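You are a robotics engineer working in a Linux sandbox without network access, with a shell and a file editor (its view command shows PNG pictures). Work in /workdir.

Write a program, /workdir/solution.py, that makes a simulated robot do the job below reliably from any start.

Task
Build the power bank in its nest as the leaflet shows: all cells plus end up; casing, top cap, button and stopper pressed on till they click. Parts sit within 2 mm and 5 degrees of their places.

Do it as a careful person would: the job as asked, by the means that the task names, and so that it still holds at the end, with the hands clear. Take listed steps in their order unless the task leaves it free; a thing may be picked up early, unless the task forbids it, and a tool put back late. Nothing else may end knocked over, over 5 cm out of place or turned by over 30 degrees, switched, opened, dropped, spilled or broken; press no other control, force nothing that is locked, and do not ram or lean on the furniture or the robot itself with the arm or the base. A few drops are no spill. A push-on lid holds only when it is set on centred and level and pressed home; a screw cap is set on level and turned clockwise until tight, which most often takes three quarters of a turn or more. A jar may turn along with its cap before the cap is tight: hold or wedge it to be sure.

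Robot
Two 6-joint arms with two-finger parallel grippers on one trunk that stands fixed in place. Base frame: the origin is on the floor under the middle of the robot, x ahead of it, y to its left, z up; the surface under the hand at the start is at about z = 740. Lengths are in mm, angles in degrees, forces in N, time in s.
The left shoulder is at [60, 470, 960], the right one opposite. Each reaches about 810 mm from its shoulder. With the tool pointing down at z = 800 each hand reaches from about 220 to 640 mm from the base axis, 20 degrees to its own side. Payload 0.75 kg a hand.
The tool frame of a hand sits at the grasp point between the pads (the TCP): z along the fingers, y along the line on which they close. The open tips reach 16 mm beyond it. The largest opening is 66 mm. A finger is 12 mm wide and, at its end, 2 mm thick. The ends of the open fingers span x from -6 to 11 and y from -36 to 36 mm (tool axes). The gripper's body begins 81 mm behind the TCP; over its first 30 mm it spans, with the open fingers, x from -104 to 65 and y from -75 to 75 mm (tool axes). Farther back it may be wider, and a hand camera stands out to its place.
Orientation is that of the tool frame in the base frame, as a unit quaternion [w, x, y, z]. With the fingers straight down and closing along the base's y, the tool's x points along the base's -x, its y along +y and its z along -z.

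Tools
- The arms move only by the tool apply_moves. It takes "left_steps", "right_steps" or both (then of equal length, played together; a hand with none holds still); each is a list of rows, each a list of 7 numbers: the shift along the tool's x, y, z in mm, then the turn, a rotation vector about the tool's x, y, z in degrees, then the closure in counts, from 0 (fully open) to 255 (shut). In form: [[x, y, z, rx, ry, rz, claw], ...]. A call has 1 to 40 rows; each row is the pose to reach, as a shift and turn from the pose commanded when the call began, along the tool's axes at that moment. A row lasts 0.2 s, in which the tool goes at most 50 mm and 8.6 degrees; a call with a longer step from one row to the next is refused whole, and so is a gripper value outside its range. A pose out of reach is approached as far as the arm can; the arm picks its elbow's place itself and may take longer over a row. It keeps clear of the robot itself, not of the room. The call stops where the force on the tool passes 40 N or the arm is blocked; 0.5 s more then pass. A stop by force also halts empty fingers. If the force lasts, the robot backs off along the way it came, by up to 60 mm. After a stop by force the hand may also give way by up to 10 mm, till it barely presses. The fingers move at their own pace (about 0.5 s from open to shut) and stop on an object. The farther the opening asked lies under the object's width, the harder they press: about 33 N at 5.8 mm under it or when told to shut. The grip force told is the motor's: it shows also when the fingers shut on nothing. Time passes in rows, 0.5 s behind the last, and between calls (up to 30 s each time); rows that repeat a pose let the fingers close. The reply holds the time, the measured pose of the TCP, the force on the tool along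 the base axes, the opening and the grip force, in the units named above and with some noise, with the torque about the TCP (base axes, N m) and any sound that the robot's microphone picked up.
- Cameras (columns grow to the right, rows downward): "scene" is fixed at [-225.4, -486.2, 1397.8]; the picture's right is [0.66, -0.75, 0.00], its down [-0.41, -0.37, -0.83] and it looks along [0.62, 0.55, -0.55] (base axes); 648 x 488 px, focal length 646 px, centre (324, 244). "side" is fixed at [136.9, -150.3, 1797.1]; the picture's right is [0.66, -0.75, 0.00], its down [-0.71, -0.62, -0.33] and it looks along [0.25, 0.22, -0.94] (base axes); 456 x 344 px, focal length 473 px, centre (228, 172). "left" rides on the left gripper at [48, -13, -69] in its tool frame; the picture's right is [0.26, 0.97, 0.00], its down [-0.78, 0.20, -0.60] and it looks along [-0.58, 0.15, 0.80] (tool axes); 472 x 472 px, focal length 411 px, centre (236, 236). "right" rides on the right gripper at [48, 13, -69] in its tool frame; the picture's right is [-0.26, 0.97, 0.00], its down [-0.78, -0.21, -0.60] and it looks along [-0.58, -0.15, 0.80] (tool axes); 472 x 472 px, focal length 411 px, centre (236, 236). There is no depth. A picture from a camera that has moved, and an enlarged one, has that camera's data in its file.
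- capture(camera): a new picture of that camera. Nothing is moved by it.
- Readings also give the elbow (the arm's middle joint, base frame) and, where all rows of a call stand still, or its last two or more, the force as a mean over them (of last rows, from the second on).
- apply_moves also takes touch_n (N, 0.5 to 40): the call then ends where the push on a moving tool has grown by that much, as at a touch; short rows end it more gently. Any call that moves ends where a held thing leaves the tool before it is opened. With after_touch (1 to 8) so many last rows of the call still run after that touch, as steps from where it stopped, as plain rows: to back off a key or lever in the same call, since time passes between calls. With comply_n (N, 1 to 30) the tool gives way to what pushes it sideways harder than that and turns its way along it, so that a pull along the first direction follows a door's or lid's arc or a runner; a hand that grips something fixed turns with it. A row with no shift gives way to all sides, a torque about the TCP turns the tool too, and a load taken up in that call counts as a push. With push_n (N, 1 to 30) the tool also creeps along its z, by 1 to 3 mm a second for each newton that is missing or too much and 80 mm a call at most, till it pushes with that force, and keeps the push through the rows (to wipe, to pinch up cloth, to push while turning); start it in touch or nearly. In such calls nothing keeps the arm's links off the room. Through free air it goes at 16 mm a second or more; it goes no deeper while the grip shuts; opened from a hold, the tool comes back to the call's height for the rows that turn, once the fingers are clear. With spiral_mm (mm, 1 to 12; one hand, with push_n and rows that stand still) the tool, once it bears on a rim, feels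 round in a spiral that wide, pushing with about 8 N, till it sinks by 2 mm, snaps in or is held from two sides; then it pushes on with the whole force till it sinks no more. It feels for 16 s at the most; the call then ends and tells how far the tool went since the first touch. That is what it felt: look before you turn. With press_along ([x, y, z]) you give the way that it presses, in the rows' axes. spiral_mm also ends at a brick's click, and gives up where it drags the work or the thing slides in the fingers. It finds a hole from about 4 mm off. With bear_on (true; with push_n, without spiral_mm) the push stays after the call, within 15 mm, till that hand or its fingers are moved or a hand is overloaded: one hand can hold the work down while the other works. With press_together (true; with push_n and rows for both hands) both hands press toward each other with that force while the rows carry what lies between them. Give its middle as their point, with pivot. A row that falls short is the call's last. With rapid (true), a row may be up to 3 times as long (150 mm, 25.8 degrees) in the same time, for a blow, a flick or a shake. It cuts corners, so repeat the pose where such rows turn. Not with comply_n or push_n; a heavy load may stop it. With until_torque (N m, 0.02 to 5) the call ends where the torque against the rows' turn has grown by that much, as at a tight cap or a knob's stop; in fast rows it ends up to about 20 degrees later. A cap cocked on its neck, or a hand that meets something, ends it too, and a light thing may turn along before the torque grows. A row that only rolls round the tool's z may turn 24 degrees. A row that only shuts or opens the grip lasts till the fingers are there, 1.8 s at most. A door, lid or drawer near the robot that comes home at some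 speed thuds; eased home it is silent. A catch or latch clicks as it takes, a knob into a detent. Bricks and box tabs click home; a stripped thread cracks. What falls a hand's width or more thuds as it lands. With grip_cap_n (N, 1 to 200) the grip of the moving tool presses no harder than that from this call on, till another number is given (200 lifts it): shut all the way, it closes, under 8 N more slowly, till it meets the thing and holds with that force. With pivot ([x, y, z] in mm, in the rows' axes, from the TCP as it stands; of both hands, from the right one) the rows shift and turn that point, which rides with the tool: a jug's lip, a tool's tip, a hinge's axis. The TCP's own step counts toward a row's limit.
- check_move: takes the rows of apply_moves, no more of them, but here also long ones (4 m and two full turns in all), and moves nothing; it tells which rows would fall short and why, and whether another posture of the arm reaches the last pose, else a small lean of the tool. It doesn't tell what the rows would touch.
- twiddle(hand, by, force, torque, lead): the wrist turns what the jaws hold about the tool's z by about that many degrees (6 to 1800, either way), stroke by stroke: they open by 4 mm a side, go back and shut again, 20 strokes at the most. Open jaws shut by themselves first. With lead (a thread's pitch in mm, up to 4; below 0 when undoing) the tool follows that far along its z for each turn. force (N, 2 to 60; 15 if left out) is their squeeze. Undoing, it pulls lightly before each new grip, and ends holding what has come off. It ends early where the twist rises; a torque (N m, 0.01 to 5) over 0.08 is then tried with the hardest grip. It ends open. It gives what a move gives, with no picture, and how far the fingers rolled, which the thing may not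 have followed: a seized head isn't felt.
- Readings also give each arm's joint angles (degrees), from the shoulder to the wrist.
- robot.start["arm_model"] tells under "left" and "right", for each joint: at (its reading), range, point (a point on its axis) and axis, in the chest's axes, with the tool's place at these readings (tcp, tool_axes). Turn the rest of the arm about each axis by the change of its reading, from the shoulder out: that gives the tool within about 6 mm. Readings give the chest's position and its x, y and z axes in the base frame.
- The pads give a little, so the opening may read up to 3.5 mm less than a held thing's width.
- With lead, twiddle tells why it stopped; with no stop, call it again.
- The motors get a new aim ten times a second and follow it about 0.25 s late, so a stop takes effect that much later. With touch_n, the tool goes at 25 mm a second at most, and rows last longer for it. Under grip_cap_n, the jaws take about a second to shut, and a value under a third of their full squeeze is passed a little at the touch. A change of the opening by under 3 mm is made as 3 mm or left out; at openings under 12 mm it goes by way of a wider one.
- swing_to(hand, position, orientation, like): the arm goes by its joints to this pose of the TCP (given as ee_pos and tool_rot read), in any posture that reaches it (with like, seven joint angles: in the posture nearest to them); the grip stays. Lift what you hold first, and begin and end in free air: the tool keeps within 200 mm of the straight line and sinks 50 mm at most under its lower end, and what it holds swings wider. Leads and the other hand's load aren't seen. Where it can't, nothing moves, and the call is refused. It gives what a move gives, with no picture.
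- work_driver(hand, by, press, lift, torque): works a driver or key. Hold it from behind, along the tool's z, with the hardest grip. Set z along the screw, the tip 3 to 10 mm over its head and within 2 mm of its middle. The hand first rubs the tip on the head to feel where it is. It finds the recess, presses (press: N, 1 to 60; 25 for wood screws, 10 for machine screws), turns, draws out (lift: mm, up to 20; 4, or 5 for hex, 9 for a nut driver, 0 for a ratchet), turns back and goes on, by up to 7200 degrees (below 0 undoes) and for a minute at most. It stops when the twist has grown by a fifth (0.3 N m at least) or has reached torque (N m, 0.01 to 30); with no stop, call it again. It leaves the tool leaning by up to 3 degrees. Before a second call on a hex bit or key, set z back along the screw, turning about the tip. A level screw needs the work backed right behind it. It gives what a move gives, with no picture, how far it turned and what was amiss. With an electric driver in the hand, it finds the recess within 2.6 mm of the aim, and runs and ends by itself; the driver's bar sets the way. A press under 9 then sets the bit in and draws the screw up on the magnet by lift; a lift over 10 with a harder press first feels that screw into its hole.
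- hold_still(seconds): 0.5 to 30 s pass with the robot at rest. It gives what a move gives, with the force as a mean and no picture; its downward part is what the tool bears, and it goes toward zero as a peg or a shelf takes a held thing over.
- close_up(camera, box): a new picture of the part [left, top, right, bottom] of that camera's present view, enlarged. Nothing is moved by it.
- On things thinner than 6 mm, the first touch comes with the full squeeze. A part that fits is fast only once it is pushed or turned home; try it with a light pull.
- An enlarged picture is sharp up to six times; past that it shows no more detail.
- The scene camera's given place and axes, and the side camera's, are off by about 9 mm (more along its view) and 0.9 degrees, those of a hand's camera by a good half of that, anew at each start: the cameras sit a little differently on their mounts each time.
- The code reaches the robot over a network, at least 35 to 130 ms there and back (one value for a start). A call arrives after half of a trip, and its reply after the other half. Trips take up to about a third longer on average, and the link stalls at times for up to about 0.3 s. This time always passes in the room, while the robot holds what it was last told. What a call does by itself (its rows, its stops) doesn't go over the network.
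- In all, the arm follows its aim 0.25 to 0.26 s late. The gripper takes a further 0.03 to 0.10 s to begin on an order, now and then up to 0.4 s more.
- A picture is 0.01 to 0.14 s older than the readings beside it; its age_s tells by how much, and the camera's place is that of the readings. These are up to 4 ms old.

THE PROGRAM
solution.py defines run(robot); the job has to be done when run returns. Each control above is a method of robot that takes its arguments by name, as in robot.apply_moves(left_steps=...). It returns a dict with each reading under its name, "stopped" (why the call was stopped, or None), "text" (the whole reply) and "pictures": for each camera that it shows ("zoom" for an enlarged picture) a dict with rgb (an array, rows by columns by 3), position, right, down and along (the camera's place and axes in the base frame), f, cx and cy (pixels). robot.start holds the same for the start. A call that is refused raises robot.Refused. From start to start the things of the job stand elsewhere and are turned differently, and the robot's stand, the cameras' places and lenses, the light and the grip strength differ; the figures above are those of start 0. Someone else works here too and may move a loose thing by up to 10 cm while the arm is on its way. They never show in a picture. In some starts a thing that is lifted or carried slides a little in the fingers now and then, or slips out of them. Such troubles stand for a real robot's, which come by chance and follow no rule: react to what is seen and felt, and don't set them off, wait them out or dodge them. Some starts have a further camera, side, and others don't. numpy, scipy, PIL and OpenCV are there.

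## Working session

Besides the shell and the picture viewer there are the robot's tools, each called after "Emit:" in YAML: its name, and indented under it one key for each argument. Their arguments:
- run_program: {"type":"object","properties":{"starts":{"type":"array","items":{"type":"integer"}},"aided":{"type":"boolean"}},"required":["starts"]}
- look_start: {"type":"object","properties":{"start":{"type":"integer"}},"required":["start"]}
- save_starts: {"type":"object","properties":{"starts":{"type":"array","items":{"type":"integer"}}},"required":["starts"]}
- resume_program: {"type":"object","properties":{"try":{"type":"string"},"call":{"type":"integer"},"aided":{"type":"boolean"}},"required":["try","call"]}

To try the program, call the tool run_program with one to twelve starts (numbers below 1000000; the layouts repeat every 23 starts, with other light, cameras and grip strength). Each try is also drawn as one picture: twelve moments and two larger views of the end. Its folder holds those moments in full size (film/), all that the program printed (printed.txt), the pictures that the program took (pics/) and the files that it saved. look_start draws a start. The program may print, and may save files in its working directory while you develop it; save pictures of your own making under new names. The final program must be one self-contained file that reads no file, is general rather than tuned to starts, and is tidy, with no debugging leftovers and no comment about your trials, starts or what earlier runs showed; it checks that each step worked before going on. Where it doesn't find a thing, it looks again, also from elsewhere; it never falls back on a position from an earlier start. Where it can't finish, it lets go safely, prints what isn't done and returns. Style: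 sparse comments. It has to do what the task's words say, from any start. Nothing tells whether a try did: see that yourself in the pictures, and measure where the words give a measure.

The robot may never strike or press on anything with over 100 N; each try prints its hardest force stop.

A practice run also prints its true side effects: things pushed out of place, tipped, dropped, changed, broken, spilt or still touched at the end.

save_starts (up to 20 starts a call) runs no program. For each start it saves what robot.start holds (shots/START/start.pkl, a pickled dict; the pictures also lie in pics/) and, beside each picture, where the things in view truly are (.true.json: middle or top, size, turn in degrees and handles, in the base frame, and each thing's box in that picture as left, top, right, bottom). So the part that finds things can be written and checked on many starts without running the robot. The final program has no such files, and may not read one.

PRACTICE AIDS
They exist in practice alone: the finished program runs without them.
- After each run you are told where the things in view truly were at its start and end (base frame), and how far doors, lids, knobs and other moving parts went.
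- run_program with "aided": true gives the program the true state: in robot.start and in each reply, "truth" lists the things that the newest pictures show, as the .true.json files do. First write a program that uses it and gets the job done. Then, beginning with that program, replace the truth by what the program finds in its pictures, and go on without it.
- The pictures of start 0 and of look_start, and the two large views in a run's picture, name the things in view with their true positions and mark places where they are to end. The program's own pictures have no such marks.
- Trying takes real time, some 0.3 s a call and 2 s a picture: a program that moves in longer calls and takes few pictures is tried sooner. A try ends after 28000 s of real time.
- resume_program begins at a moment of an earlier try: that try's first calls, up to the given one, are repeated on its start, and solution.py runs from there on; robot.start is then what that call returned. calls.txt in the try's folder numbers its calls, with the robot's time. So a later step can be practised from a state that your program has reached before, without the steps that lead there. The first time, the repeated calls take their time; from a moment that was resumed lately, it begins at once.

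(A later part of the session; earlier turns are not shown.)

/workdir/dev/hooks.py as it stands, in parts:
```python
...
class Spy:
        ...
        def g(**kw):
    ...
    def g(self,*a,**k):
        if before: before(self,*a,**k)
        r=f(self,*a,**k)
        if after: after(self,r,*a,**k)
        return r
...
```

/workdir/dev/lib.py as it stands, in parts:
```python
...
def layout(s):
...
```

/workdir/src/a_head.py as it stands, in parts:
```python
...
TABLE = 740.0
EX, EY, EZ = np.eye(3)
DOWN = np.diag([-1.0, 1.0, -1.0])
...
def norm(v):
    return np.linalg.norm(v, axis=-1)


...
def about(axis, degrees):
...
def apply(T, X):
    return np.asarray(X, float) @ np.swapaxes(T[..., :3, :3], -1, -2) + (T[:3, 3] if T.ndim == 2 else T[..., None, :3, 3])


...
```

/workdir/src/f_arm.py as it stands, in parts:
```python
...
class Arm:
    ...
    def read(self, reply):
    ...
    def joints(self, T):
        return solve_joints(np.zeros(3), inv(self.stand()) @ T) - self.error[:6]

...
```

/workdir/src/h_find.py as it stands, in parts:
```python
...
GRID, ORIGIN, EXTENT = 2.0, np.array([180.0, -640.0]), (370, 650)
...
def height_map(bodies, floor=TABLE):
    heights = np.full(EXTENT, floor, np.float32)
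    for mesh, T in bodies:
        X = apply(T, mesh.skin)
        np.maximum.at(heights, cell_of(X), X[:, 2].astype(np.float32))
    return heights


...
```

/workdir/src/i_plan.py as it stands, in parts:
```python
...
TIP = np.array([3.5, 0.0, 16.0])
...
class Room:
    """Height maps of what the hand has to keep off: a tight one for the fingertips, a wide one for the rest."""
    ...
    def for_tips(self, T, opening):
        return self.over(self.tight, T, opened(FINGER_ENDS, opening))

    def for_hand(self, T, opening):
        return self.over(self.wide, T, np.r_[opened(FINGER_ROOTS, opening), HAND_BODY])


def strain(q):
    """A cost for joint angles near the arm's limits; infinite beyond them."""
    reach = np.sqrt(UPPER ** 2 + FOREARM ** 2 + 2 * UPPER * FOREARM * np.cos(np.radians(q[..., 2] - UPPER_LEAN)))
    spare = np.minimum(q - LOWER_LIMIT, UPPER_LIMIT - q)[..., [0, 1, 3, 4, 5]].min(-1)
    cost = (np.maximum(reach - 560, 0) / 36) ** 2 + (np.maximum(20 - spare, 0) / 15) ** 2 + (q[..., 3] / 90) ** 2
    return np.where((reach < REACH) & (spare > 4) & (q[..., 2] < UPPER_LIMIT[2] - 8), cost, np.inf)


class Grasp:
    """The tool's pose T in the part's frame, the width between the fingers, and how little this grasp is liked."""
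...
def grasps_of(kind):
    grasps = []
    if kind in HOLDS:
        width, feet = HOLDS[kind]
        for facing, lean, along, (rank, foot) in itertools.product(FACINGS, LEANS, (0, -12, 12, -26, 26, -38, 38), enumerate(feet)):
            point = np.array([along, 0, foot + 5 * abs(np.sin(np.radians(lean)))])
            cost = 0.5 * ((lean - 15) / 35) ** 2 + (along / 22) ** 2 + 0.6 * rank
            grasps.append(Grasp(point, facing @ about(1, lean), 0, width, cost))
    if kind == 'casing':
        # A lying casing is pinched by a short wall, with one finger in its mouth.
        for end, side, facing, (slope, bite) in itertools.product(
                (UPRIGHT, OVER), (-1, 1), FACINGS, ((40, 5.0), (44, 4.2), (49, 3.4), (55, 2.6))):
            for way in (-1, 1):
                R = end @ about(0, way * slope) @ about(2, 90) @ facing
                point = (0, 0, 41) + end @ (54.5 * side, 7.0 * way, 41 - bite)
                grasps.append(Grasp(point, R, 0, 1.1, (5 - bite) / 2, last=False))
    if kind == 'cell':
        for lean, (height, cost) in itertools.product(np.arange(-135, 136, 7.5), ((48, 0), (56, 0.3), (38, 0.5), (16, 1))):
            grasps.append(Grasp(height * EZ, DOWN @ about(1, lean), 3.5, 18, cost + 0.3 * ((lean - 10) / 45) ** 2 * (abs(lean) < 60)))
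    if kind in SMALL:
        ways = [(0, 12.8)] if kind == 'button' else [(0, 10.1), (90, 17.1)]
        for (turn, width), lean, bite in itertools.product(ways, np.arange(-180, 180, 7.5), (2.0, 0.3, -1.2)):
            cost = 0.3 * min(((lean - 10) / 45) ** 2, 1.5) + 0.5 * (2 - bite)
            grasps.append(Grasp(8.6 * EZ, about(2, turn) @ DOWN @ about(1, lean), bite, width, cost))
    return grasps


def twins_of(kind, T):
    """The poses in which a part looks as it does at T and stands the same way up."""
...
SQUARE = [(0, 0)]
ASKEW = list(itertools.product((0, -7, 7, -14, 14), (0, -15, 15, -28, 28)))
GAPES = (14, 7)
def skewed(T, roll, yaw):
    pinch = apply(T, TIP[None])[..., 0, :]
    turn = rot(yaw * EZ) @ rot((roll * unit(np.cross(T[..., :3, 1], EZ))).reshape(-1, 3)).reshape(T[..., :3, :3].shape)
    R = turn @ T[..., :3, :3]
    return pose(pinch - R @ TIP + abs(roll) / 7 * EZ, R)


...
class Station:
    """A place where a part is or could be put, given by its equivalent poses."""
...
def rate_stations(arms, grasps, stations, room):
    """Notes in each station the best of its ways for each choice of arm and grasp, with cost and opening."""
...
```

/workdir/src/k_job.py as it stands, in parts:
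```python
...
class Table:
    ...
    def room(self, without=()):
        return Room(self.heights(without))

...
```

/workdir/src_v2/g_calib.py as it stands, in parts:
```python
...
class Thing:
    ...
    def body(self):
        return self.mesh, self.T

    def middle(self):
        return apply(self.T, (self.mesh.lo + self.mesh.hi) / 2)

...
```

```bash
cd /workdir; cat > dev/why.py <<'E'
exec(open('/workdir/dev/lib.py').read())
s=int(sys.argv[1]); kind=sys.argv[2]; X0=np.array(eval(sys.argv[3]))
A,S,T,nest,F,L=layout(s)
print('nest',nest.T[:3,3],[(f.kind,f.T[:2,3].round()) for f in F])
th=min((t for t in L if t.kind==kind),key=lambda t:norm(t.middle()[:2]-X0))
print(th.middle(),th.T[:3,:3].round(2))
H=height_map([t.body() for t in [nest]+F+L if t is not th]); room=Room(H); flat=Room(np.full(EXTENT,TABLE,np.float32))
G=grasps_of(kind)
for name,r in(('all',room),('flat',flat)):
  for sk in(SQUARE,ASKEW):
    st=Station(twins_of(kind,th.T),skews=sk); rate_stations(A,G,[st],r); k=st.cost.argmin()
    print(name,len(sk),np.isfinite(st.cost).sum(),st.cost.min(),st.ways[st.way[k]][1],G[k%len(G)].T[:3,2])
im=np.clip((H-TABLE)*4+40*(H>TABLE),0,255).astype(np.uint8); im=np.dstack([im]*3); im[height_map([th.body()])>TABLE]=(0,0,255)
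cv2.imwrite('tmp/m1.png',im[::-1,::-1])
E
OMP_NUM_THREADS=1 timeout 100 python3 dev/why.py 8 cell "(732,-272)" 2>&1 | tail -12; cp tmp/m1.png tmp/m2.png;  OMP_NUM_THREADS=1 timeout 100 python3 dev/why.py 20 "black holder" "(627,-39)" 2>&1 | tail -12
```

```text
nest [488.81 -25.27 750.  ] [('cell mat', array([ 454., -226.])), ('narrow mat', array([444., 220.])), ('leaflet', array([634., -12.])), ('box', array([ 698., -418.])), ('nest', array([489., -25.])), ('riser', array([385., 221.])), ('riser', array([ 512., -224.])), ('riser', array([ 457., -227.]))]
[ 728.07 -272.39  773.4 ] [[ 1.    0.03 -0.  ]
 [-0.03  1.   -0.  ]
 [ 0.    0.    1.  ]]
all 1 0 inf (0, 0) [0.71 0.   0.71]
all 25 0 inf (0, 0) [0.71 0.   0.71]
flat 1 30 0.5878296726923178 (0, 0) [-0.61  0.   -0.79]
flat 25 35 0.5878296726923178 (0, 0) [-0.61  0.   -0.79]
nest [543.75 -26.56 750.  ] [('cell mat', array([ 496., -266.])), ('narrow mat', array([486., 226.])), ('leaflet', array([692., -26.])), ('box', array([ 754., -420.])), ('nest', array([544., -27.])), ('riser', array([ 554., -263.])), ('riser', array([427., 224.])), ('riser', array([ 499., -267.]))]
[630.56 -40.47 746.19] [[-0.31 -0.95 -0.01]
 [ 0.95 -0.31 -0.  ]
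 [ 0.   -0.01  1.  ]]
all 1 0 inf (0, 0) [ 0.71  0.   -0.71]
all 25 0 inf (0, 0) [ 0.71  0.   -0.71]
flat 1 0 inf (0, 0) [ 0.71  0.   -0.71]
flat 25 0 inf (0, 0) [ 0.71  0.   -0.71]
```

Emit:
look_start:
  start: 20

```text
time: 0.0
left_ee_pos: [347.1, 69.6, 1001.0]
left_tool_rot: [-0.003, 0.0, 1.0, 0.006]
left_contact_force: [-0.3, 0.6, 0.2]
left_ft_torque: [0.04, 0.05, 0.03]
left_grip_width: 65.9
left_gripper_force: 0.0
left_joint angles: [54.4, 28.5, 0.0, 60.4, 0.0, 91.9, 54.3]
left_elbow: [173.9, 311.1, 1195.0]
right_ee_pos: [365.0, -204.8, 1024.1]
right_tool_rot: [-0.003, -0.001, 1.0, -0.004]
right_contact_force: [0.3, 0.4, -0.5]
right_ft_torque: [0.0, 0.04, 0.02]
right_grip_width: 65.9
right_gripper_force: 0.0
right_joint angles: [41.0, 9.2, 0.0, 85.2, 0.0, 86.2, 40.8]
right_elbow: [140.9, -400.0, 1247.0]
chest position: [-0.2, -0.1, 959.9]
chest axes: [[1.0, 0.0004, 0.0], [-0.0004, 1.0, 0.0], [0.0, 0.0, 1.0]]
pictures: runs/031_start20/pics/000_scene.png, runs/031_start20/pics/000_right.png, runs/031_start20/pics/000_left.png, runs/031_start20/pics/000_side.png
```

View /workdir/runs/031_start20/pics/000_scene.png

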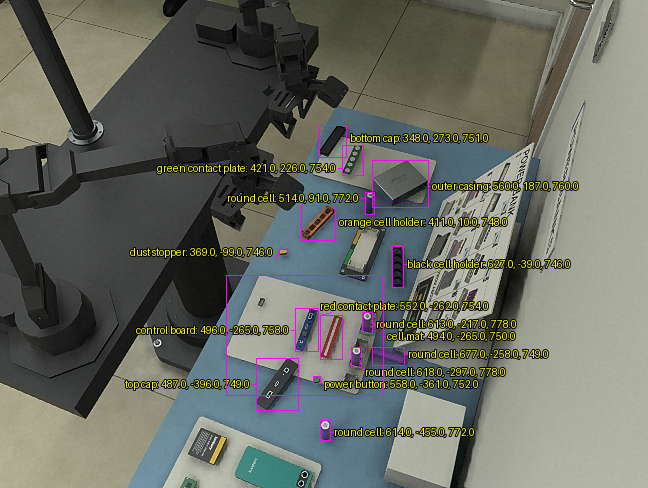

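View /workdir/tmp/m2.png

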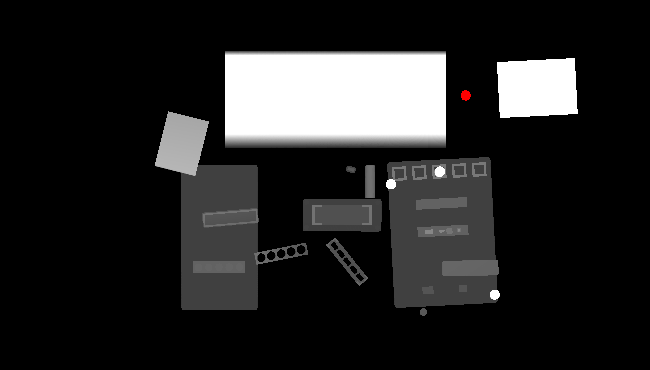

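```bash
cd /workdir; cat > dev/why2.py <<'E'
exec(open('/workdir/dev/lib.py').read())
s=int(sys.argv[1]); kind=sys.argv[2]; X0=np.array(eval(sys.argv[3]))
A,S,T,nest,F,L=layout(s)
th=min((t for t in L if t.kind==kind),key=lambda t:norm(t.middle()[:2]-X0))
H=height_map([t.body() for t in [nest]+F+L if t is not th]); room=Room(H); raw=Room(H); raw.wide=H
G=list(grasps_of(kind))
if kind=='cell': G+=[Grasp(h*EZ, DOWN @ about(1, lean), 3.5, 18,0) for lean in np.arange(-60,61,3.) for h in(56,60,62)]
sk=list(itertools.product((0,-7,7,-14,14,-21,21),(0,-15,15,-28,28,-42,42) if kind!='cell' else (0,5,10)))
print(A[1].error.round(1))
out=[]
for P in twins_of(kind,th.T):
  for r,y in sk:
    Tt=skewed(P@np.array([g.T for g in G]),r,y); arm=A[1]; q=arm.joints(Tt); c=strain(q); w=G[0].width+abs(y)/2
    ok=np.isfinite(c)&(Tt[:,2,2]<-.3)
    for k in np.flatnonzero(ok):
        out.append((room.for_hand(Tt[k],w+7),raw.for_hand(Tt[k],w+7),room.for_tips(Tt[k],w+7),c[k],r,y,*apply(G[k].T,TIP)[[0,2]],*Tt[k,:3,2],*q[k,3:]))
out=np.array(out); print(len(out))
print(out[np.argsort(-np.minimum(out[:,0],20)+out[:,3]+abs(out[:,4])/3)[:8]].round(1))
print(out[np.argsort(-np.minimum(out[:,1],20)+out[:,3]+abs(out[:,4])/3)[:6]].round(1))
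E
OMP_NUM_THREADS=1 timeout 100 python3 dev/why2.py 8 cell "(732,-272)" 2>&1 | tail -16;  OMP_NUM_THREADS=1 timeout 100 python3 dev/why2.py 20 "black holder" "(627,-39)" 2>&1 | tail -16
```

```text
[ 0.  -0.  -0.4 -0.4  0.8  2.3 -0.5  0.6 -0.7  0.1  0.3  0.   1.  -0.5 -3.1 -0.2 -0.4  0. ]
8441
[[ 17.   23.   55.3   1.9  21.    5.   -1.6  58.9   0.4   0.4  -0.8  22.2  51.   96.1]
 [ 10.1  10.1  56.2   0.3   7.    0.    2.3  59.4   0.6   0.2  -0.7   9.2  23.4  -4.2]
 [ 15.5  15.5  55.6   1.2  21.    0.   -1.8  59.    0.4   0.4  -0.8  24.6  45.2  97.5]
 [ 10.3  20.   55.9   1.    7.   10.    2.5  59.5   0.7   0.2  -0.7  -3.7  17.4  12.5]
 [ 14.4  41.6  55.    0.5  21.    5.   -1.9  59.1   0.5   0.4  -0.8  23.3  35.8 106. ]
 [ 15.   21.   53.3   1.9  21.    5.   -1.6  56.9   0.4   0.4  -0.8  22.3  50.8  96. ]
 [  8.1   8.1  54.2   0.4   7.    0.    2.3  57.4   0.6   0.2  -0.7   9.3  23.2  -4.3]
 [ 13.5  13.5  53.6   1.3  21.    0.   -1.8  57.    0.4   0.4  -0.8  24.7  45.   97.3]]
[[-77.2  20.2  56.9   0.3   0.   10.    2.3  59.4   0.7   0.1  -0.7 -15.6  25.5  19.7]
 [-65.7  28.5  56.9   0.3   0.    0.    2.3  59.4   0.7   0.2  -0.7  -6.6  24.    7. ]
 [-67.7  26.5  54.9   0.3   0.    0.    2.3  57.4   0.7   0.2  -0.7  -6.7  23.8   7. ]
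 [-65.1  22.2  57.    0.3   0.    5.    2.2  59.3   0.6   0.2  -0.8   2.7  29.7  -6.1]
 [-69.   22.2  57.    0.3   0.    0.    2.2  59.3   0.6   0.1  -0.8  -5.   29.9   5.4]
 [-67.1  20.2  55.    0.3   0.    5.    2.2  57.3   0.6   0.2  -0.8   2.7  29.5  -6.1]]
[-1.   0.1  0.5  2.4 -1.1  3.5  0.7 -1.   1.3  0.  -0.3 -0.1  2.   1.9 -4.5  0.6 -0.2  0.4]
104
[[ 14.8  23.2   2.1   1.2 -14.  -42.  -38.    9.7   0.4   0.5  -0.7  26.6  28.  -65.9]
 [ 14.8  23.2   2.1   1.2 -14.  -42.   38.    9.7   0.4   0.5  -0.7  26.6  28.  -65.9]
 [ 14.8  17.3   2.1   1.3 -14.  -42.  -26.    9.7   0.4   0.5  -0.7  24.5  28.2 -63. ]
 [ 14.8  17.3   2.1   1.3 -14.  -42.   26.    9.7   0.4   0.5  -0.7  24.5  28.2 -63. ]
 [ 15.2  15.9   0.2   1.2  21.  -42.  -38.    9.    0.5   0.3  -0.8  -2.7  32.  138.9]
 [ 15.2  15.9   0.2   1.2  21.  -42.   38.    9.    0.5   0.3  -0.8  -2.7  32.  138.9]
 [ 12.3  20.7  -0.4   1.2 -14.  -42.  -38.    7.2   0.4   0.5  -0.7  26.7  27.8 -66.1]
 [ 12.3  20.7  -0.4   1.2 -14.  -42.   38.    7.2   0.4   0.5  -0.7  26.7  27.8 -66.1]]
[[ 14.8  23.2   2.1   1.2 -14.  -42.  -38.    9.7   0.4   0.5  -0.7  26.6  28.  -65.9]
 [ 14.8  23.2   2.1   1.2 -14.  -42.   38.    9.7   0.4   0.5  -0.7  26.6  28.  -65.9]
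 [ 12.3  20.7  -0.4   1.2 -14.  -42.  -38.    7.2   0.4   0.5  -0.7  26.7  27.8 -66.1]
 [ 12.3  20.7  -0.4   1.2 -14.  -42.   38.    7.2   0.4   0.5  -0.7  26.7  27.8 -66.1]
 [ 14.8  17.3   2.1   1.3 -14.  -42.  -26.    9.7   0.4   0.5  -0.7  24.5  28.2 -63. ]
 [ 14.8  17.3   2.1   1.3 -14.  -42.   26.    9.7   0.4   0.5  -0.7  24.5  28.2 -63. ]]
```

```bash
cd /workdir; python3 - <<'E'
p='src/i_plan.py'; s=open(p).read()
s=s.replace("np.arange(-135, 136, 7.5), ((48, 0), (56, 0.3), (38, 0.5), (16, 1))","np.arange(-135, 136, 5.0), ((48, 0), (58, 0.4), (38, 0.5), (16, 1))")
s=s.replace("(0, -15, 15, -28, 28)))","(0, -10, 10, -20, 20, -30, 30, -42, 42)))")
open(p,'w').write(s)
E
printf "8\n20\n" | OMP_NUM_THREADS=1 xargs -P2 -n1 timeout 200 python3 dev/sim.py 2>&1 | grep "^[0-9]" | cut -c1-600
```

```text
8 cellR*(9) storR*(14) botpL(4) greeL(3) blarL(5) cellR(3) cellR(3) cellR(3) cellR(3) cellR(8) orarR(3) redeR(3) boadR(3) casgL*(12) casgL*(6) casgR(3) toppR(3) butnR(3) storR(4) | calls 411 sim 762 pics 178 cpu 29
20 orarR*(6) botpL*(7) botpR(4) greeL*(9) greeR(5) blarR(17) cellL(3) cellR(3) cellR(3) cellR(3) cellR(4) orarR(4) redeR(4) boadR(4) casgL*(16) casgL*(8) casgR(4) toppR(3) butnR(3) storR(4) | calls 422 sim 793 pics 180 cpu 32
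```

Emit:
run_program:
  starts: [23,24,28,30,36,40,43,32]
  aided: true

```text
start 23: the program ran to its end; ended at 1177 s after 892 calls; force stops 8, the hardest at 46 N; side effects: none; picture: runs/032_start23/film.png
truly, at the start (base frame, mm): bottom cap middle [312.0, 188.0, 745.0], turned 135.0 degrees; green contact plate middle [348.0, 373.0, 754.0], turned -95.0 degrees; black cell holder middle [489.0, 134.0, 746.0], turned -93.0 degrees; round cell middle [357.0, 89.0, 772.0], turned -38.0 degrees; round cell middle [359.0, 39.0, 772.0], turned 143.0 degrees; round cell middle [610.0, -209.0, 772.0], turned 160.0 degrees; round cell middle [578.0, -189.0, 749.0], turned 90.0 degrees; round cell middle [458.0, -224.0, 778.0], turned -61.0 degrees; orange cell holder middle [300.0, 420.0, 754.0], turned -107.0 degrees; red contact plate middle [458.0, -145.0, 754.0], turned -90.0 degrees; control board middle [402.0, -145.0, 758.0], turned -90.0 degrees; outer casing middle [576.0, 405.0, 759.0], turned 47.0 degrees; top cap middle [478.0, -329.0, 745.0], turned 23.0 degrees; dust stopper middle [390.0, -272.0, 746.0], turned -174.0 degrees; cell mat middle [400.0, -145.0, 750.0], turned -90.0 degrees; flat battery pack middle [315.0, -460.0, 756.0], turned -90.0 degrees
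truly, at the end (base frame, mm): bottom cap middle [440.0, 75.0, 755.0], turned -90.0 degrees; green contact plate middle [440.0, 75.0, 755.0], turned 91.0 degrees; black cell holder middle [440.0, 75.0, 761.0], turned -90.0 degrees; round cell middle [440.0, 116.0, 789.0], turned -22.0 degrees; round cell middle [440.0, 95.0, 789.0], turned 143.0 degrees; round cell middle [440.0, 54.0, 789.0], turned -124.0 degrees; round cell middle [441.0, 34.0, 789.0], turned 157.0 degrees; round cell middle [440.0, 75.0, 789.0], turned -152.0 degrees; orange cell holder middle [440.0, 75.0, 819.0], turned -90.0 degrees; red contact plate middle [441.0, 75.0, 823.0], turned -90.0 degrees; control board middle [441.0, 75.0, 829.0], turned -90.0 degrees; outer casing middle [348.0, 168.0, 754.0], turned -41.0 degrees; top cap middle [478.0, -329.0, 745.0], turned 23.0 degrees; dust stopper middle [390.0, -272.0, 746.0], turned -174.0 degrees; narrow parts mat middle [409.0, 368.0, 746.0], turned -95.0 degrees; flat battery pack middle [315.0, -460.0, 756.0], turned -90.0 degrees
aborted too many troubles

start 24: the program ran to its end; ended at 777 s after 480 calls; force stops 0; side effects: none; picture: runs/032_start24/film.png
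truly, at the start (base frame, mm): bottom cap middle [421.0, 68.0, 749.0], turned -130.0 degrees; green contact plate middle [382.0, 387.0, 754.0], turned -109.0 degrees; black cell holder middle [548.0, 175.0, 746.0], turned 156.0 degrees; round cell middle [324.0, 196.0, 772.0], turned -10.0 degrees; round cell middle [551.0, -116.0, 778.0], turned -89.0 degrees; round cell middle [641.0, -199.0, 772.0], turned -81.0 degrees; round cell middle [553.0, -196.0, 778.0], turned -89.0 degrees; round cell middle [479.0, -233.0, 778.0], turned 64.0 degrees; orange cell holder middle [520.0, 284.0, 754.0], turned -32.0 degrees; red contact plate middle [488.0, -158.0, 754.0], turned -89.0 degrees; control board middle [432.0, -159.0, 758.0], turned -89.0 degrees; outer casing middle [564.0, 416.0, 759.0], turned 164.0 degrees; top cap middle [474.0, -19.0, 745.0], turned -4.0 degrees; power button middle [332.0, 77.0, 746.0], turned -132.0 degrees; dust stopper middle [498.0, 58.0, 756.0], turned -125.0 degrees; cell mat middle [430.0, -159.0, 750.0], turned -89.0 degrees
truly, at the end (base frame, mm): bottom cap middle [490.0, 76.0, 755.0], turned -90.0 degrees; green contact plate middle [490.0, 76.0, 755.0], turned 90.0 degrees; black cell holder middle [548.0, 175.0, 746.0], turned 156.0 degrees; round cell middle [324.0, 196.0, 772.0], turned -10.0 degrees; round cell middle [551.0, -116.0, 778.0], turned -89.0 degrees; round cell middle [641.0, -199.0, 772.0], turned -81.0 degrees; round cell middle [553.0, -196.0, 778.0], turned -89.0 degrees; round cell middle [479.0, -233.0, 778.0], turned 64.0 degrees; orange cell holder middle [520.0, 284.0, 754.0], turned -32.0 degrees; red contact plate middle [488.0, -158.0, 754.0], turned -89.0 degrees; control board middle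 [432.0, -159.0, 758.0], turned -89.0 degrees; outer casing middle [564.0, 416.0, 759.0], turned 164.0 degrees; top cap middle [475.0, -20.0, 745.0], turned -4.0 degrees; power button middle [332.0, 77.0, 746.0], turned -132.0 degrees; dust stopper middle [293.0, 135.0, 746.0], turned -16.0 degrees; cell mat middle [430.0, -159.0, 750.0], turned -89.0 degrees
aborted too many troubles

start 28: the program ran to its end; ended at 2114 s after 1568 calls; force stops 0; side effects: none; picture: runs/032_start28/film.png
truly, at the start (base frame, mm): bottom cap middle [404.0, 218.0, 745.0], turned -2.0 degrees; green contact plate middle [379.0, 350.0, 754.0], turned -96.0 degrees; black cell holder middle [364.0, 69.0, 746.0], turned -74.0 degrees; round cell middle [584.0, 18.0, 772.0], turned -91.0 degrees; round cell middle [552.0, -129.0, 778.0], turned -93.0 degrees; round cell middle [550.0, -169.0, 778.0], turned -93.0 degrees; round cell middle [619.0, -179.0, 772.0], turned -35.0 degrees; round cell middle [338.0, -239.0, 778.0], turned 150.0 degrees; orange cell holder middle [541.0, 163.0, 751.0], turned 4.0 degrees; red contact plate middle [486.0, -166.0, 754.0], turned -93.0 degrees; control board middle [430.0, -163.0, 758.0], turned -93.0 degrees; outer casing middle [609.0, 363.0, 759.0], turned -34.0 degrees; top cap middle [374.0, -65.0, 751.0], turned 159.0 degrees; power button middle [496.0, -49.0, 746.0], turned -8.0 degrees; dust stopper middle [485.0, 73.0, 756.0], turned 91.0 degrees; cell mat middle [428.0, -163.0, 750.0], turned -93.0 degrees
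truly, at the end (base frame, mm): bottom cap middle [490.0, 75.0, 755.0], turned -90.0 degrees; green contact plate middle [490.0, 75.0, 755.0], turned -90.0 degrees; black cell holder middle [490.0, 75.0, 761.0], turned -90.0 degrees; round cell middle [490.0, 116.0, 789.0], turned -165.0 degrees; round cell middle [489.0, 75.0, 789.0], turned -38.0 degrees; round cell middle [490.0, 35.0, 789.0], turned -109.0 degrees; round cell middle [489.0, 55.0, 789.0], turned -6.0 degrees; round cell middle [490.0, 96.0, 789.0], turned 45.0 degrees; orange cell holder middle [490.0, 75.0, 819.0], turned -90.0 degrees; red contact plate middle [490.0, 75.0, 823.0], turned -90.0 degrees; control board middle [490.0, 76.0, 829.0], turned -90.0 degrees; outer casing middle [490.0, 75.0, 795.0], turned -90.0 degrees; top cap middle [490.0, 75.0, 836.0], turned -90.0 degrees; power button middle [490.0, 43.0, 843.0], turned 43.0 degrees; dust stopper middle [490.0, 103.0, 843.0], turned 90.0 degrees; flat battery pack middle [365.0, -460.0, 756.0], turned -90.0 degrees

start 30: the program ran to its end; ended at 957 s after 666 calls; force stops 0; side effects: pb board is still touched; pb board does not stay where it was left; picture: runs/032_start30/film.png
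truly, at the start (base frame, mm): bottom cap middle [307.0, 217.0, 745.0], turned 97.0 degrees; green contact plate middle [339.0, 365.0, 754.0], turned -90.0 degrees; black cell holder middle [323.0, 77.0, 746.0], turned 23.0 degrees; round cell middle [460.0, 252.0, 772.0], turned 151.0 degrees; round cell middle [570.0, -62.0, 770.0], turned 175.0 degrees; round cell middle [522.0, -95.0, 778.0], turned -90.0 degrees; round cell middle [311.0, -136.0, 778.0], turned 111.0 degrees; round cell middle [605.0, -125.0, 772.0], turned 23.0 degrees; orange cell holder middle [377.0, 244.0, 751.0], turned -78.0 degrees; red contact plate middle [458.0, -95.0, 754.0], turned -90.0 degrees; control board middle [402.0, -95.0, 758.0], turned -90.0 degrees; outer casing middle [525.0, 163.0, 754.0], turned -90.0 degrees; top cap middle [518.0, -277.0, 745.0], turned 34.0 degrees; power button middle [336.0, 19.0, 746.0], turned 112.0 degrees; dust stopper middle [514.0, 35.0, 746.0], turned -82.0 degrees; cell mat middle [400.0, -95.0, 750.0], turned -90.0 degrees
truly, at the end (base frame, mm): bottom cap middle [440.0, 125.0, 755.0], turned -90.0 degrees; green contact plate middle [440.0, 125.0, 755.0], turned -90.0 degrees; black cell holder middle [440.0, 125.0, 761.0], turned 90.0 degrees; round cell middle [440.0, 166.0, 789.0], turned 132.0 degrees; round cell middle [440.0, 84.0, 789.0], turned -121.0 degrees; round cell middle [440.0, 125.0, 789.0], turned 1.0 degrees; round cell middle [440.0, 145.0, 789.0], turned -83.0 degrees; round cell middle [441.0, 105.0, 789.0], turned 100.0 degrees; orange cell holder middle [440.0, 125.0, 819.0], turned 90.0 degrees; red contact plate middle [440.0, 125.0, 823.0], turned -90.0 degrees; control board middle [440.0, 125.0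, 839.0], turned -90.0 degrees; outer casing middle [525.0, 163.0, 754.0], turned -90.0 degrees; top cap middle [518.0, -277.0, 745.0], turned 34.0 degrees; power button middle [336.0, 19.0, 746.0], turned 112.0 degrees; dust stopper middle [514.0, 35.0, 746.0], turned -82.0 degrees; leaflet middle [669.0, 125.0, 873.0], turned -90.0 degrees
aborted too many troubles

start 36: the program ran to its end; ended at 939 s after 611 calls; force stops 0; side effects: none; picture: runs/032_start36/film.png
truly, at the start (base frame, mm): bottom cap middle [337.0, 148.0, 750.0], turned 111.0 degrees; green contact plate middle [393.0, 234.0, 754.0], turned -90.0 degrees; black cell holder middle [496.0, 219.0, 752.0], turned -46.0 degrees; round cell middle [572.0, -10.0, 772.0], turned -106.0 degrees; round cell middle [422.0, -156.0, 778.0], turned -12.0 degrees; round cell middle [572.0, -245.0, 778.0], turned -90.0 degrees; round cell middle [650.0, -275.0, 772.0], turned 21.0 degrees; round cell middle [530.0, -323.0, 778.0], turned 89.0 degrees; orange cell holder middle [344.0, -23.0, 748.0], turned 161.0 degrees; red contact plate middle [508.0, -245.0, 754.0], turned -90.0 degrees; control board middle [452.0, -245.0, 758.0], turned -90.0 degrees; outer casing middle [576.0, 234.0, 787.0], turned -90.0 degrees; top cap middle [596.0, -414.0, 745.0], turned 46.0 degrees; dust stopper middle [404.0, -344.0, 752.0], turned 179.0 degrees; cell mat middle [450.0, -245.0, 750.0], turned -90.0 degrees; flat battery pack middle [365.0, -560.0, 756.0], turned -90.0 degrees
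truly, at the end (base frame, mm): bottom cap middle [483.0, -25.0, 761.0], turned -87.0 degrees; green contact plate middle [483.0, -25.0, 761.0], turned 93.0 degrees; black cell holder middle [513.0, -42.0, 761.0], turned -78.0 degrees; round cell middle [369.0, -403.0, 772.0], turned 12.0 degrees; round cell middle [539.0, -12.0, 755.0], turned -69.0 degrees; round cell middle [550.0, -56.0, 754.0], turned -119.0 degrees; round cell middle [536.0, 8.0, 755.0], turned 124.0 degrees; round cell middle [535.0, -35.0, 755.0], turned 122.0 degrees; orange cell holder middle [344.0, -23.0, 748.0], turned 161.0 degrees; red contact plate middle [508.0, -244.0, 754.0], turned -90.0 degrees; control board middle [452.0, -244.0, 758.0], turned -90.0 degrees; outer casing middle [576.0, 234.0, 787.0], turned -90.0 degrees; top cap middle [596.0, -414.0, 745.0], turned 46.0 degrees; cell mat middle [450.0, -244.0, 750.0], turned -90.0 degrees; narrow parts mat middle [454.0, 234.0, 746.0], turned -90.0 degrees; leaflet middle [719.0, -25.0, 873.0], turned -90.0 degrees
aborted too many troubles

start 40: the program ran to its end; ended at 1294 s after 984 calls; force stops 0; side effects: none; picture: runs/032_start40/film.png
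truly, at the start (base frame, mm): bottom cap middle [301.0, 391.0, 751.0], turned -89.0 degrees; green contact plate middle [358.0, 392.0, 754.0], turned -89.0 degrees; black cell holder middle [572.0, 426.0, 751.0], turned -30.0 degrees; round cell middle [533.0, 252.0, 772.0], turned -138.0 degrees; round cell middle [569.0, -38.0, 778.0], turned -88.0 degrees; round cell middle [672.0, -127.0, 772.0], turned -14.0 degrees; round cell middle [634.0, -208.0, 772.0], turned 171.0 degrees; round cell middle [534.0, -228.0, 772.0], turned 46.0 degrees; orange cell holder middle [432.0, 377.0, 754.0], turned 64.0 degrees; red contact plate middle [506.0, -80.0, 754.0], turned -88.0 degrees; control board middle [450.0, -81.0, 758.0], turned -88.0 degrees; outer casing middle [405.0, 211.0, 758.0], turned 149.0 degrees; top cap middle [386.0, 25.0, 750.0], turned 88.0 degrees; power button middle [435.0, 43.0, 746.0], turned -43.0 degrees; dust stopper middle [300.0, -185.0, 748.0], turned -8.0 degrees; narrow parts mat middle [419.0, 394.0, 746.0], turned -89.0 degrees
truly, at the end (base frame, mm): bottom cap middle [490.0, 125.0, 755.0], turned 90.0 degrees; green contact plate middle [490.0, 125.0, 755.0], turned 90.0 degrees; black cell holder middle [489.0, 125.0, 761.0], turned -90.0 degrees; round cell middle [489.0, 165.0, 789.0], turned -151.0 degrees; round cell middle [490.0, 125.0, 789.0], turned -15.0 degrees; round cell middle [490.0, 84.0, 789.0], turned 47.0 degrees; round cell middle [490.0, 104.0, 789.0], turned -99.0 degrees; round cell middle [489.0, 145.0, 789.0], turned -102.0 degrees; orange cell holder middle [489.0, 125.0, 819.0], turned 90.0 degrees; red contact plate middle [489.0, 125.0, 823.0], turned 90.0 degrees; control board middle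 [543.0, 239.0, 745.0], turned -95.0 degrees; outer casing middle [405.0, 211.0, 758.0], turned 149.0 degrees; top cap middle [385.0, 25.0, 750.0], turned 87.0 degrees; leaflet middle [713.0, 164.0, 873.0], turned -90.0 degrees; narrow parts mat middle [419.0, 394.0, 746.0], turned -89.0 degrees; flat battery pack middle [365.0, -410.0, 756.0], turned -90.0 degrees
aborted too many troubles

start 43: the program ran to its end; ended at 3208 s after 1730 calls; force stops 0; side effects: none; picture: runs/032_start43/film.png
truly, at the start (base frame, mm): bottom cap middle [348.0, 273.0, 751.0], turned 84.0 degrees; green contact plate middle [422.0, 226.0, 754.0], turned -89.0 degrees; black cell holder middle [627.0, -39.0, 746.0], turned 108.0 degrees; round cell middle [514.0, 90.0, 772.0], turned 95.0 degrees; round cell middle [613.0, -218.0, 778.0], turned -86.0 degrees; round cell middle [677.0, -258.0, 749.0], turned 92.0 degrees; round cell middle [618.0, -298.0, 778.0], turned -86.0 degrees; round cell middle [614.0, -456.0, 772.0], turned 118.0 degrees; orange cell holder middle [411.0, 10.0, 748.0], turned 74.0 degrees; red contact plate middle [552.0, -262.0, 754.0], turned -86.0 degrees; control board middle [496.0, -265.0, 758.0], turned -86.0 degrees; outer casing middle [560.0, 187.0, 760.0], turned -125.0 degrees; top cap middle [487.0, -397.0, 749.0], turned 78.0 degrees; power button middle [558.0, -362.0, 752.0], turned 8.0 degrees; cell mat middle [494.0, -265.0, 750.0], turned -86.0 degrees; narrow parts mat middle [483.0, 227.0, 746.0], turned -89.0 degrees
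truly, at the end (base frame, mm): bottom cap middle [348.0, 273.0, 751.0], turned 84.0 degrees; green contact plate middle [422.0, 226.0, 754.0], turned -89.0 degrees; black cell holder middle [627.0, -39.0, 746.0], turned 108.0 degrees; round cell middle [514.0, 90.0, 772.0], turned 95.0 degrees; round cell middle [613.0, -218.0, 778.0], turned -86.0 degrees; round cell middle [677.0, -258.0, 749.0], turned 92.0 degrees; round cell middle [618.0, -298.0, 778.0], turned -86.0 degrees; round cell middle [614.0, -456.0, 772.0], turned 118.0 degrees; orange cell holder middle [401.0, -8.0, 748.0], turned 105.0 degrees; red contact plate middle [552.0, -262.0, 754.0], turned -86.0 degrees; control board middle [496.0, -265.0, 758.0], turned -86.0 degrees; outer casing middle [560.0, 187.0, 760.0], turned -125.0 degrees; top cap middle [487.0, -397.0, 749.0], turned 78.0 degrees; power button middle [558.0, -362.0, 752.0], turned 8.0 degrees; dust stopper middle [369.0, -99.0, 746.0], turned -146.0 degrees; narrow parts mat middle [483.0, 227.0, 746.0], turned -89.0 degrees
aborted watchdog

start 32: the program ran to its end; ended at 1381 s after 1087 calls; force stops 0; side effects: none; picture: runs/032_start32/film.png
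truly, at the start (base frame, mm): bottom cap middle [304.0, 333.0, 751.0], turned -102.0 degrees; green contact plate middle [365.0, 245.0, 754.0], turned -92.0 degrees; black cell holder middle [416.0, 33.0, 746.0], turned -81.0 degrees; round cell middle [356.0, -24.0, 772.0], turned -93.0 degrees; round cell middle [360.0, -108.0, 772.0], turned 84.0 degrees; round cell middle [572.0, -245.0, 778.0], turned -90.0 degrees; round cell middle [696.0, -271.0, 772.0], turned -42.0 degrees; round cell middle [366.0, -395.0, 772.0], turned 105.0 degrees; orange cell holder middle [590.0, 302.0, 752.0], turned -179.0 degrees; red contact plate middle [508.0, -245.0, 754.0], turned -90.0 degrees; control board middle [452.0, -245.0, 758.0], turned -90.0 degrees; outer casing middle [580.0, 12.0, 754.0], turned -97.0 degrees; top cap middle [380.0, -283.0, 751.0], turned -105.0 degrees; power button middle [634.0, -268.0, 746.0], turned -70.0 degrees; dust stopper middle [441.0, -407.0, 746.0], turned -111.0 degrees; narrow parts mat middle [426.0, 243.0, 746.0], turned -92.0 degrees
truly, at the end (base frame, mm): bottom cap middle [490.0, -25.0, 755.0], turned 90.0 degrees; green contact plate middle [489.0, -25.0, 755.0], turned 90.0 degrees; black cell holder middle [489.0, -25.0, 761.0], turned -90.0 degrees; round cell middle [490.0, -45.0, 789.0], turned -44.0 degrees; round cell middle [489.0, -5.0, 789.0], turned -109.0 degrees; round cell middle [489.0, -25.0, 789.0], turned 33.0 degrees; round cell middle [489.0, -66.0, 789.0], turned 36.0 degrees; round cell middle [489.0, 16.0, 789.0], turned -79.0 degrees; orange cell holder middle [489.0, -25.0, 819.0], turned 90.0 degrees; red contact plate middle [489.0, -25.0, 823.0], turned 91.0 degrees; control board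 middle [489.0, -25.0, 829.0], turned -90.0 degrees; outer casing middle [290.0, 74.0, 754.0], turned -94.0 degrees; top cap middle [380.0, -283.0, 751.0], turned -105.0 degrees; power button middle [634.0, -268.0, 746.0], turned -70.0 degrees; dust stopper middle [441.0, -407.0, 746.0], turned -111.0 degrees; cell mat middle [450.0, -245.0, 750.0], turned -90.0 degrees
aborted too many troubles
```

```bash
cd /workdir; awk 'NR%10==1' tmp/mon.txt | head -18; for s in 23 24 28 30 36 40 43 32; do echo "== $s"; grep -E "END" runs/032_start$s/log.txt; done; grep -E "BUILT|TROUBLE|BUG|ABANDON|PICK" runs/032_start28/log.txt | cut -c1-150
```

```text
== 23
[892] END 11 sim 1177 real 1670
== 24
[480] END 1 sim 777 real 1001
== 28
[1568] END 15 sim 2114 real 3341
== 30
[666] END 10 sim 957 real 1347
== 36
[611] END 0 sim 938 real 1298
== 40
[984] END 10 sim 1294 real 1847
== 43
[1730] END 0 sim 3208 real 4500
== 32
[1087] END 11 sim 1381 real 1980
[54] TROUBLE Lost('the button is not where it was') in ['examine', 'examine_small', 'lose']
[73] PICK stopper left cost 7.1 ASIDE [316. 144. 740.] at [-0.8  0.   6.8] z [-0.38  0.   -0.92] 24.1 24.1
[94] PICK bottom cap left cost 2.6 last at [0.  0.  6.7] z [-0.34  0.   -0.94] 39.0 39.0
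[98] TROUBLE Lost('the bottom cap is not where it was') in ['pick', 'lose']
[122] PICK bottom cap left cost 2.8 last at [0.  0.  6.3] z [-0.26  0.   -0.97] 39.0 39.0
[151] BUILT bottom cap 1 sim 280 real 367 cpu 47 mem 353
[151] PICK green plate left cost 2.6 last at [ 0.   0.  -0.9] z [-0.17  0.   -0.98] 35.7 35.7
[191] BUILT green plate 2 sim 326 real 427 cpu 49 mem 353
[191] PICK black holder left cost 3.2 last at [0.  0.  7.8] z [-0.26  0.   -0.97] 35.7 35.7
[262] BUILT black holder 3 sim 415 real 550 cpu 52 mem 353
[262] PICK cell left cost 3.5 last at [-2.5  0.  45.5] z [-0.71  0.   -0.71] 32.0 32.0
[285] TROUBLE Trouble('the cell is upside down') in ['deliver', 'run', 'put_in', 'approach']
[295] PICK cell left cost 3.1 last at [-2.2  0.  45.3] z [-0.64  0.   -0.77] 32.0 32.0
[298] PICK cell left cost 3.1 last at [-2.2  0.  45.3] z [-0.64  0.   -0.77] 32.0 32.0
[325] BUILT cell 4 sim 540 real 680 cpu 58 mem 353
[325] PICK cell right cost 3.7 last at [-2.7  0.  45.8] z [-0.77  0.   -0.64] 32.0 32.0
[359] BUILT cell 5 sim 587 real 732 cpu 60 mem 375
[359] PICK cell right cost 3.4 last at [ 2.2  0.  45.3] z [ 0.64  0.   -0.77] 32.0 32.0
[395] BUILT cell 6 sim 639 real 798 cpu 61 mem 375
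[395] PICK cell right cost 3.2 last at [-2.   0.  45.1] z [-0.57  0.   -0.82] 32.0 32.0
[425] BUILT cell 7 sim 681 real 849 cpu 63 mem 375
[425] PICK cell right cost 3.0 last at [-2.   0.  45.1] z [-0.57  0.   -0.82] 32.0 32.0
[427] PICK cell right cost 3.0 last at [-2.   0.  45.1] z [-0.57  0.   -0.82] 32.0 32.0
[453] BUILT cell 8 sim 713 real 897 cpu 64 mem 375
[453] PICK orange holder left cost 3.1 last at [0.  0.  3.8] z [-0.26  0.   -0.97] 35.7 35.7
[492] BUILT orange holder 9 sim 772 real 985 cpu 67 mem 375
[492] PICK red plate right cost 4.7 last at [12.  0.  1.] z [-0.71  0.   -0.71] 32.0 32.0
[530] BUILT red plate 10 sim 818 real 1054 cpu 70 mem 375
[530] PICK board right cost 5.0 last at [12.   0.   0.5] z [-0.71  0.   -0.71] 32.3 32.3
[651] TROUBLE Trouble('the board does not go in') in ['deliver', 'run', 'put_in', 'enter']
[653] ABANDON
[681] PICK board right cost 7.3 last at [12.   0.   3.6] z [-0.64  0.   -0.77] 25.3 32.3
[814] TROUBLE Trouble('the board does not go in') in ['deliver', 'run', 'put_in', 'enter']
[816] ABANDON
[844] PICK board left cost 3.7 last at [0.  0.  1.7] z [ 0.26 -0.   -0.97] 32.3 32.3
[855] TROUBLE Trouble('the arm was stopped: stopped in row 2 (left hand): the held thing left the tool; the commanded pose is now the measured one') i
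[857] ABANDON
[884] PICK board left cost 3.7 last at [0.  0.  1.7] z [ 0.26 -0.   -0.97] 32.3 32.3
[896] TROUBLE Lost('the board is not where it was') in ['pick', 'lose']
[919] PICK board left cost 4.8 last at [-12.    0.    1.3] z [ 0.17 -0.   -0.98] 25.3 32.3
[950] BUILT board 11 sim 1277 real 1904 cpu 118 mem 521
[950] PICK casing left cost 5.8 ASIDE [684. 384. 740.] at [-54.5  -7.   77. ] z [ 0.   -0.64 -0.77] 15.1 15.1
[969] PICK casing left cost 2.6 last at [ 0.   0.  66.1] z [-0.42  0.   -0.91] 42.4 42.4
[1029] BUILT casing 12 sim 1391 real 2089 cpu 121 mem 521
[1029] PICK top cap right cost 4.5 last at [12.  0.  7.] z [-0.71  0.   -0.71] 43.0 43.0
[1230] TROUBLE Trouble('the top cap does not go in') in ['deliver', 'run', 'put_in', 'enter']
[1417] TROUBLE Trouble('the top cap does not go in') in ['deliver', 'run', 'put_in', 'enter']
[1427] PICK top cap left cost 2.5 last at [0.  0.  4.8] z [ 0.26 -0.   -0.97] 43.0 43.0
[1470] BUILT top cap 13 sim 1953 real 3121 cpu 138 mem 521
[1470] PICK button right cost 7.5 ASIDE [369. -91. 752.] at [-1.7  0.   9.6] z [-0.87  0.    0.5 ] 26.8 26.8
[1493] PICK button right cost 3.2 last at [-1.4  0.   7.2] z [-0.71  0.   -0.71] 26.8 26.8
[1534] BUILT button 14 sim 2058 real 3254 cpu 143 mem 521
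[1534] PICK stopper left cost 2.5 last at [-0.3  0.   6.6] z [-0.13  0.   -0.99] 24.1 24.1
[1566] BUILT stopper 15 sim 2106 real 3335 cpu 144 mem 521awk: fatal: cannot open file `tmp/mon.txt' for reading: No such file or directory
```

```bash
cd /workdir; for s in 23 24 30 36; do echo "== $s"; grep -E "BUILT|TROUBLE|BUG|ABANDON|AUDIT|SETTLE" runs/032_start$s/log.txt | sed 's/ real.*//; s/the commanded pose.*//; s/TROUBLE //' | cut -c1-140; done
```

```text
== 23
[89] BUILT bottom cap 1 sim 186
[130] BUILT green plate 2 sim 238
[174] BUILT black holder 3 sim 282
[205] BUILT cell 4 sim 324
[240] BUILT cell 5 sim 370
[266] BUILT cell 6 sim 408
[304] BUILT cell 7 sim 470
[359] BUILT cell 8 sim 548
[389] BUILT orange holder 9 sim 584
[423] BUILT red plate 10 sim 622
[545] Trouble('the board does not go in') in ['deliver', 'run', 'put_in', 'enter']
[652] Trouble('the board does not go in') in ['deliver', 'run', 'put_in', 'enter']
[654] ABANDON
[663] AUDIT 10
[736] BUILT board 11 sim 896
[767] Trouble('the arm was stopped: stopped in row 2 (left hand): the force on the tool passed its limit at 46 N (the readings are from afte
[781] Trouble('the arm was stopped: stopped in row 3 (left hand): the force on the tool passed its limit at 45 N (the readings are from afte
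[795] Trouble('the arm was stopped: stopped in row 2 (left hand): the force on the tool passed its limit at 40 N (the readings are from afte
[809] Trouble('the arm was stopped: stopped in row 2 (left hand): the force on the tool passed its limit at 45 N (the readings are from afte
[822] Trouble('the arm was stopped: stopped in row 3 (left hand): the force on the tool passed its limit at 40 N (the readings are from afte
[836] Trouble('the arm was stopped: stopped in row 2 (left hand): the force on the tool passed its limit at 46 N (the readings are from afte
[852] Trouble('the arm was stopped: stopped in row 2 (left hand): the force on the tool passed its limit at 42 N (the readings are from afte
[868] Trouble('the arm was stopped: stopped in row 2 (left hand): the force on the tool passed its limit at 42 N (the readings are from afte
[891] Trouble('the casing is not seen in the hand') in ['deliver', 'put_down', 'sight_load']
[892] Trouble('the casing is not seen in the hand') in ['deliver', 'sight_load']
== 24
[105] BUILT bottom cap 1 sim 186
[142] SETTLE green plate
[155] SETTLE green plate
[169] SETTLE green plate
[182] SETTLE green plate
[196] Trouble('the green plate is not in its seat') in ['deliver', 'run', 'put_in', 'check']
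[199] Lost('the green plate is not where it was') in ['choose', 'lose']
[203] AUDIT 1
[222] Lost('the green plate is not where it was') in ['choose', 'lose']
[226] AUDIT 1
[245] Lost('the green plate is not where it was') in ['choose', 'lose']
[249] AUDIT 1
[281] Lost('the green plate is not where it was') in ['pick', 'lose']
[285] AUDIT 1
[306] Lost('the green plate is not where it was') in ['pick', 'lose']
[310] AUDIT 1
[331] Lost('the green plate is not where it was') in ['pick', 'lose']
[335] AUDIT 1
[354] Lost('no green plate is in sight') in ['choose']
[358] AUDIT 1
[392] Lost('the green plate is not where it was') in ['pick', 'lose']
[396] AUDIT 1
[419] Lost('the green plate is not where it was') in ['pick', 'lose']
[423] AUDIT 1
[456] Lost('the green plate is not where it was') in ['pick', 'lose']
[461] AUDIT 1
[480] Lost('no green plate is in sight') in ['choose']
== 30
[87] BUILT bottom cap 1 sim 174
[117] BUILT green plate 2 sim 217
[147] BUILT black holder 3 sim 255
[174] BUILT cell 4 sim 293
[201] BUILT cell 5 sim 341
[236] BUILT cell 6 sim 395
[264] BUILT cell 7 sim 445
[313] BUILT cell 8 sim 520
[343] BUILT orange holder 9 sim 564
[373] BUILT red plate 10 sim 601
[470] Trouble('the board does not go in') in ['deliver', 'run', 'put_in', 'enter']
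[472] ABANDON
[481] AUDIT 10
[516] Trouble('the nest cannot be watched') in ['run', 'put_in', 'approach', 'watch']
[522] Trouble('the nest cannot be watched') in ['run', 'put_in', 'approach', 'watch']
[546] Trouble('the nest cannot be watched') in ['run', 'put_in', 'approach', 'watch']
[552] Trouble('the nest cannot be watched') in ['run', 'put_in', 'approach', 'watch']
[575] Trouble('the nest cannot be watched') in ['run', 'put_in', 'approach', 'watch']
[581] Trouble('the nest cannot be watched') in ['run', 'put_in', 'approach', 'watch']
[606] Trouble('the nest cannot be watched') in ['run', 'put_in', 'approach', 'watch']
[612] Trouble('the nest cannot be watched') in ['run', 'put_in', 'approach', 'watch']
[637] Trouble('the nest cannot be watched') in ['run', 'put_in', 'approach', 'watch']
[643] Trouble('the nest cannot be watched') in ['run', 'put_in', 'approach', 'watch']
[666] Trouble('the nest cannot be watched') in ['run', 'put_in', 'approach', 'watch']
== 36
[83] BUILT bottom cap 1 sim 156
[119] BUILT green plate 2 sim 204
[158] BUILT black holder 3 sim 248
[185] BUILT cell 4 sim 296
[212] BUILT cell 5 sim 338
[244] BUILT cell 6 sim 380
[283] BUILT cell 7 sim 438
[327] Trouble('the cell jams') in ['deliver', 'run', 'put_in', 'lower']
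[332] Lost('the bottom cap is not in its place') in ['run', 'put_in', 'approach', 'sight_guides']
[344] AUDIT 2
[377] Lost('the cell is not where it was') in ['pick', 'lose']
[381] AUDIT 0
[423] Lost('the cell is not where it was') in ['pick', 'lose']
[454] Lost('the cell is not where it was') in ['pick', 'lose']
[481] Lost('no bottom cap is in sight') in ['choose']
[500] Lost('no bottom cap is in sight') in ['choose']
[519] Lost('no bottom cap is in sight') in ['choose']
[547] Lost('the black holder is not where it was') in ['pick', 'lose']
[573] Lost('no bottom cap is in sight') in ['choose']
[592] Lost('no bottom cap is in sight') in ['choose']
[611] Lost('no bottom cap is in sight') in ['choose']
```

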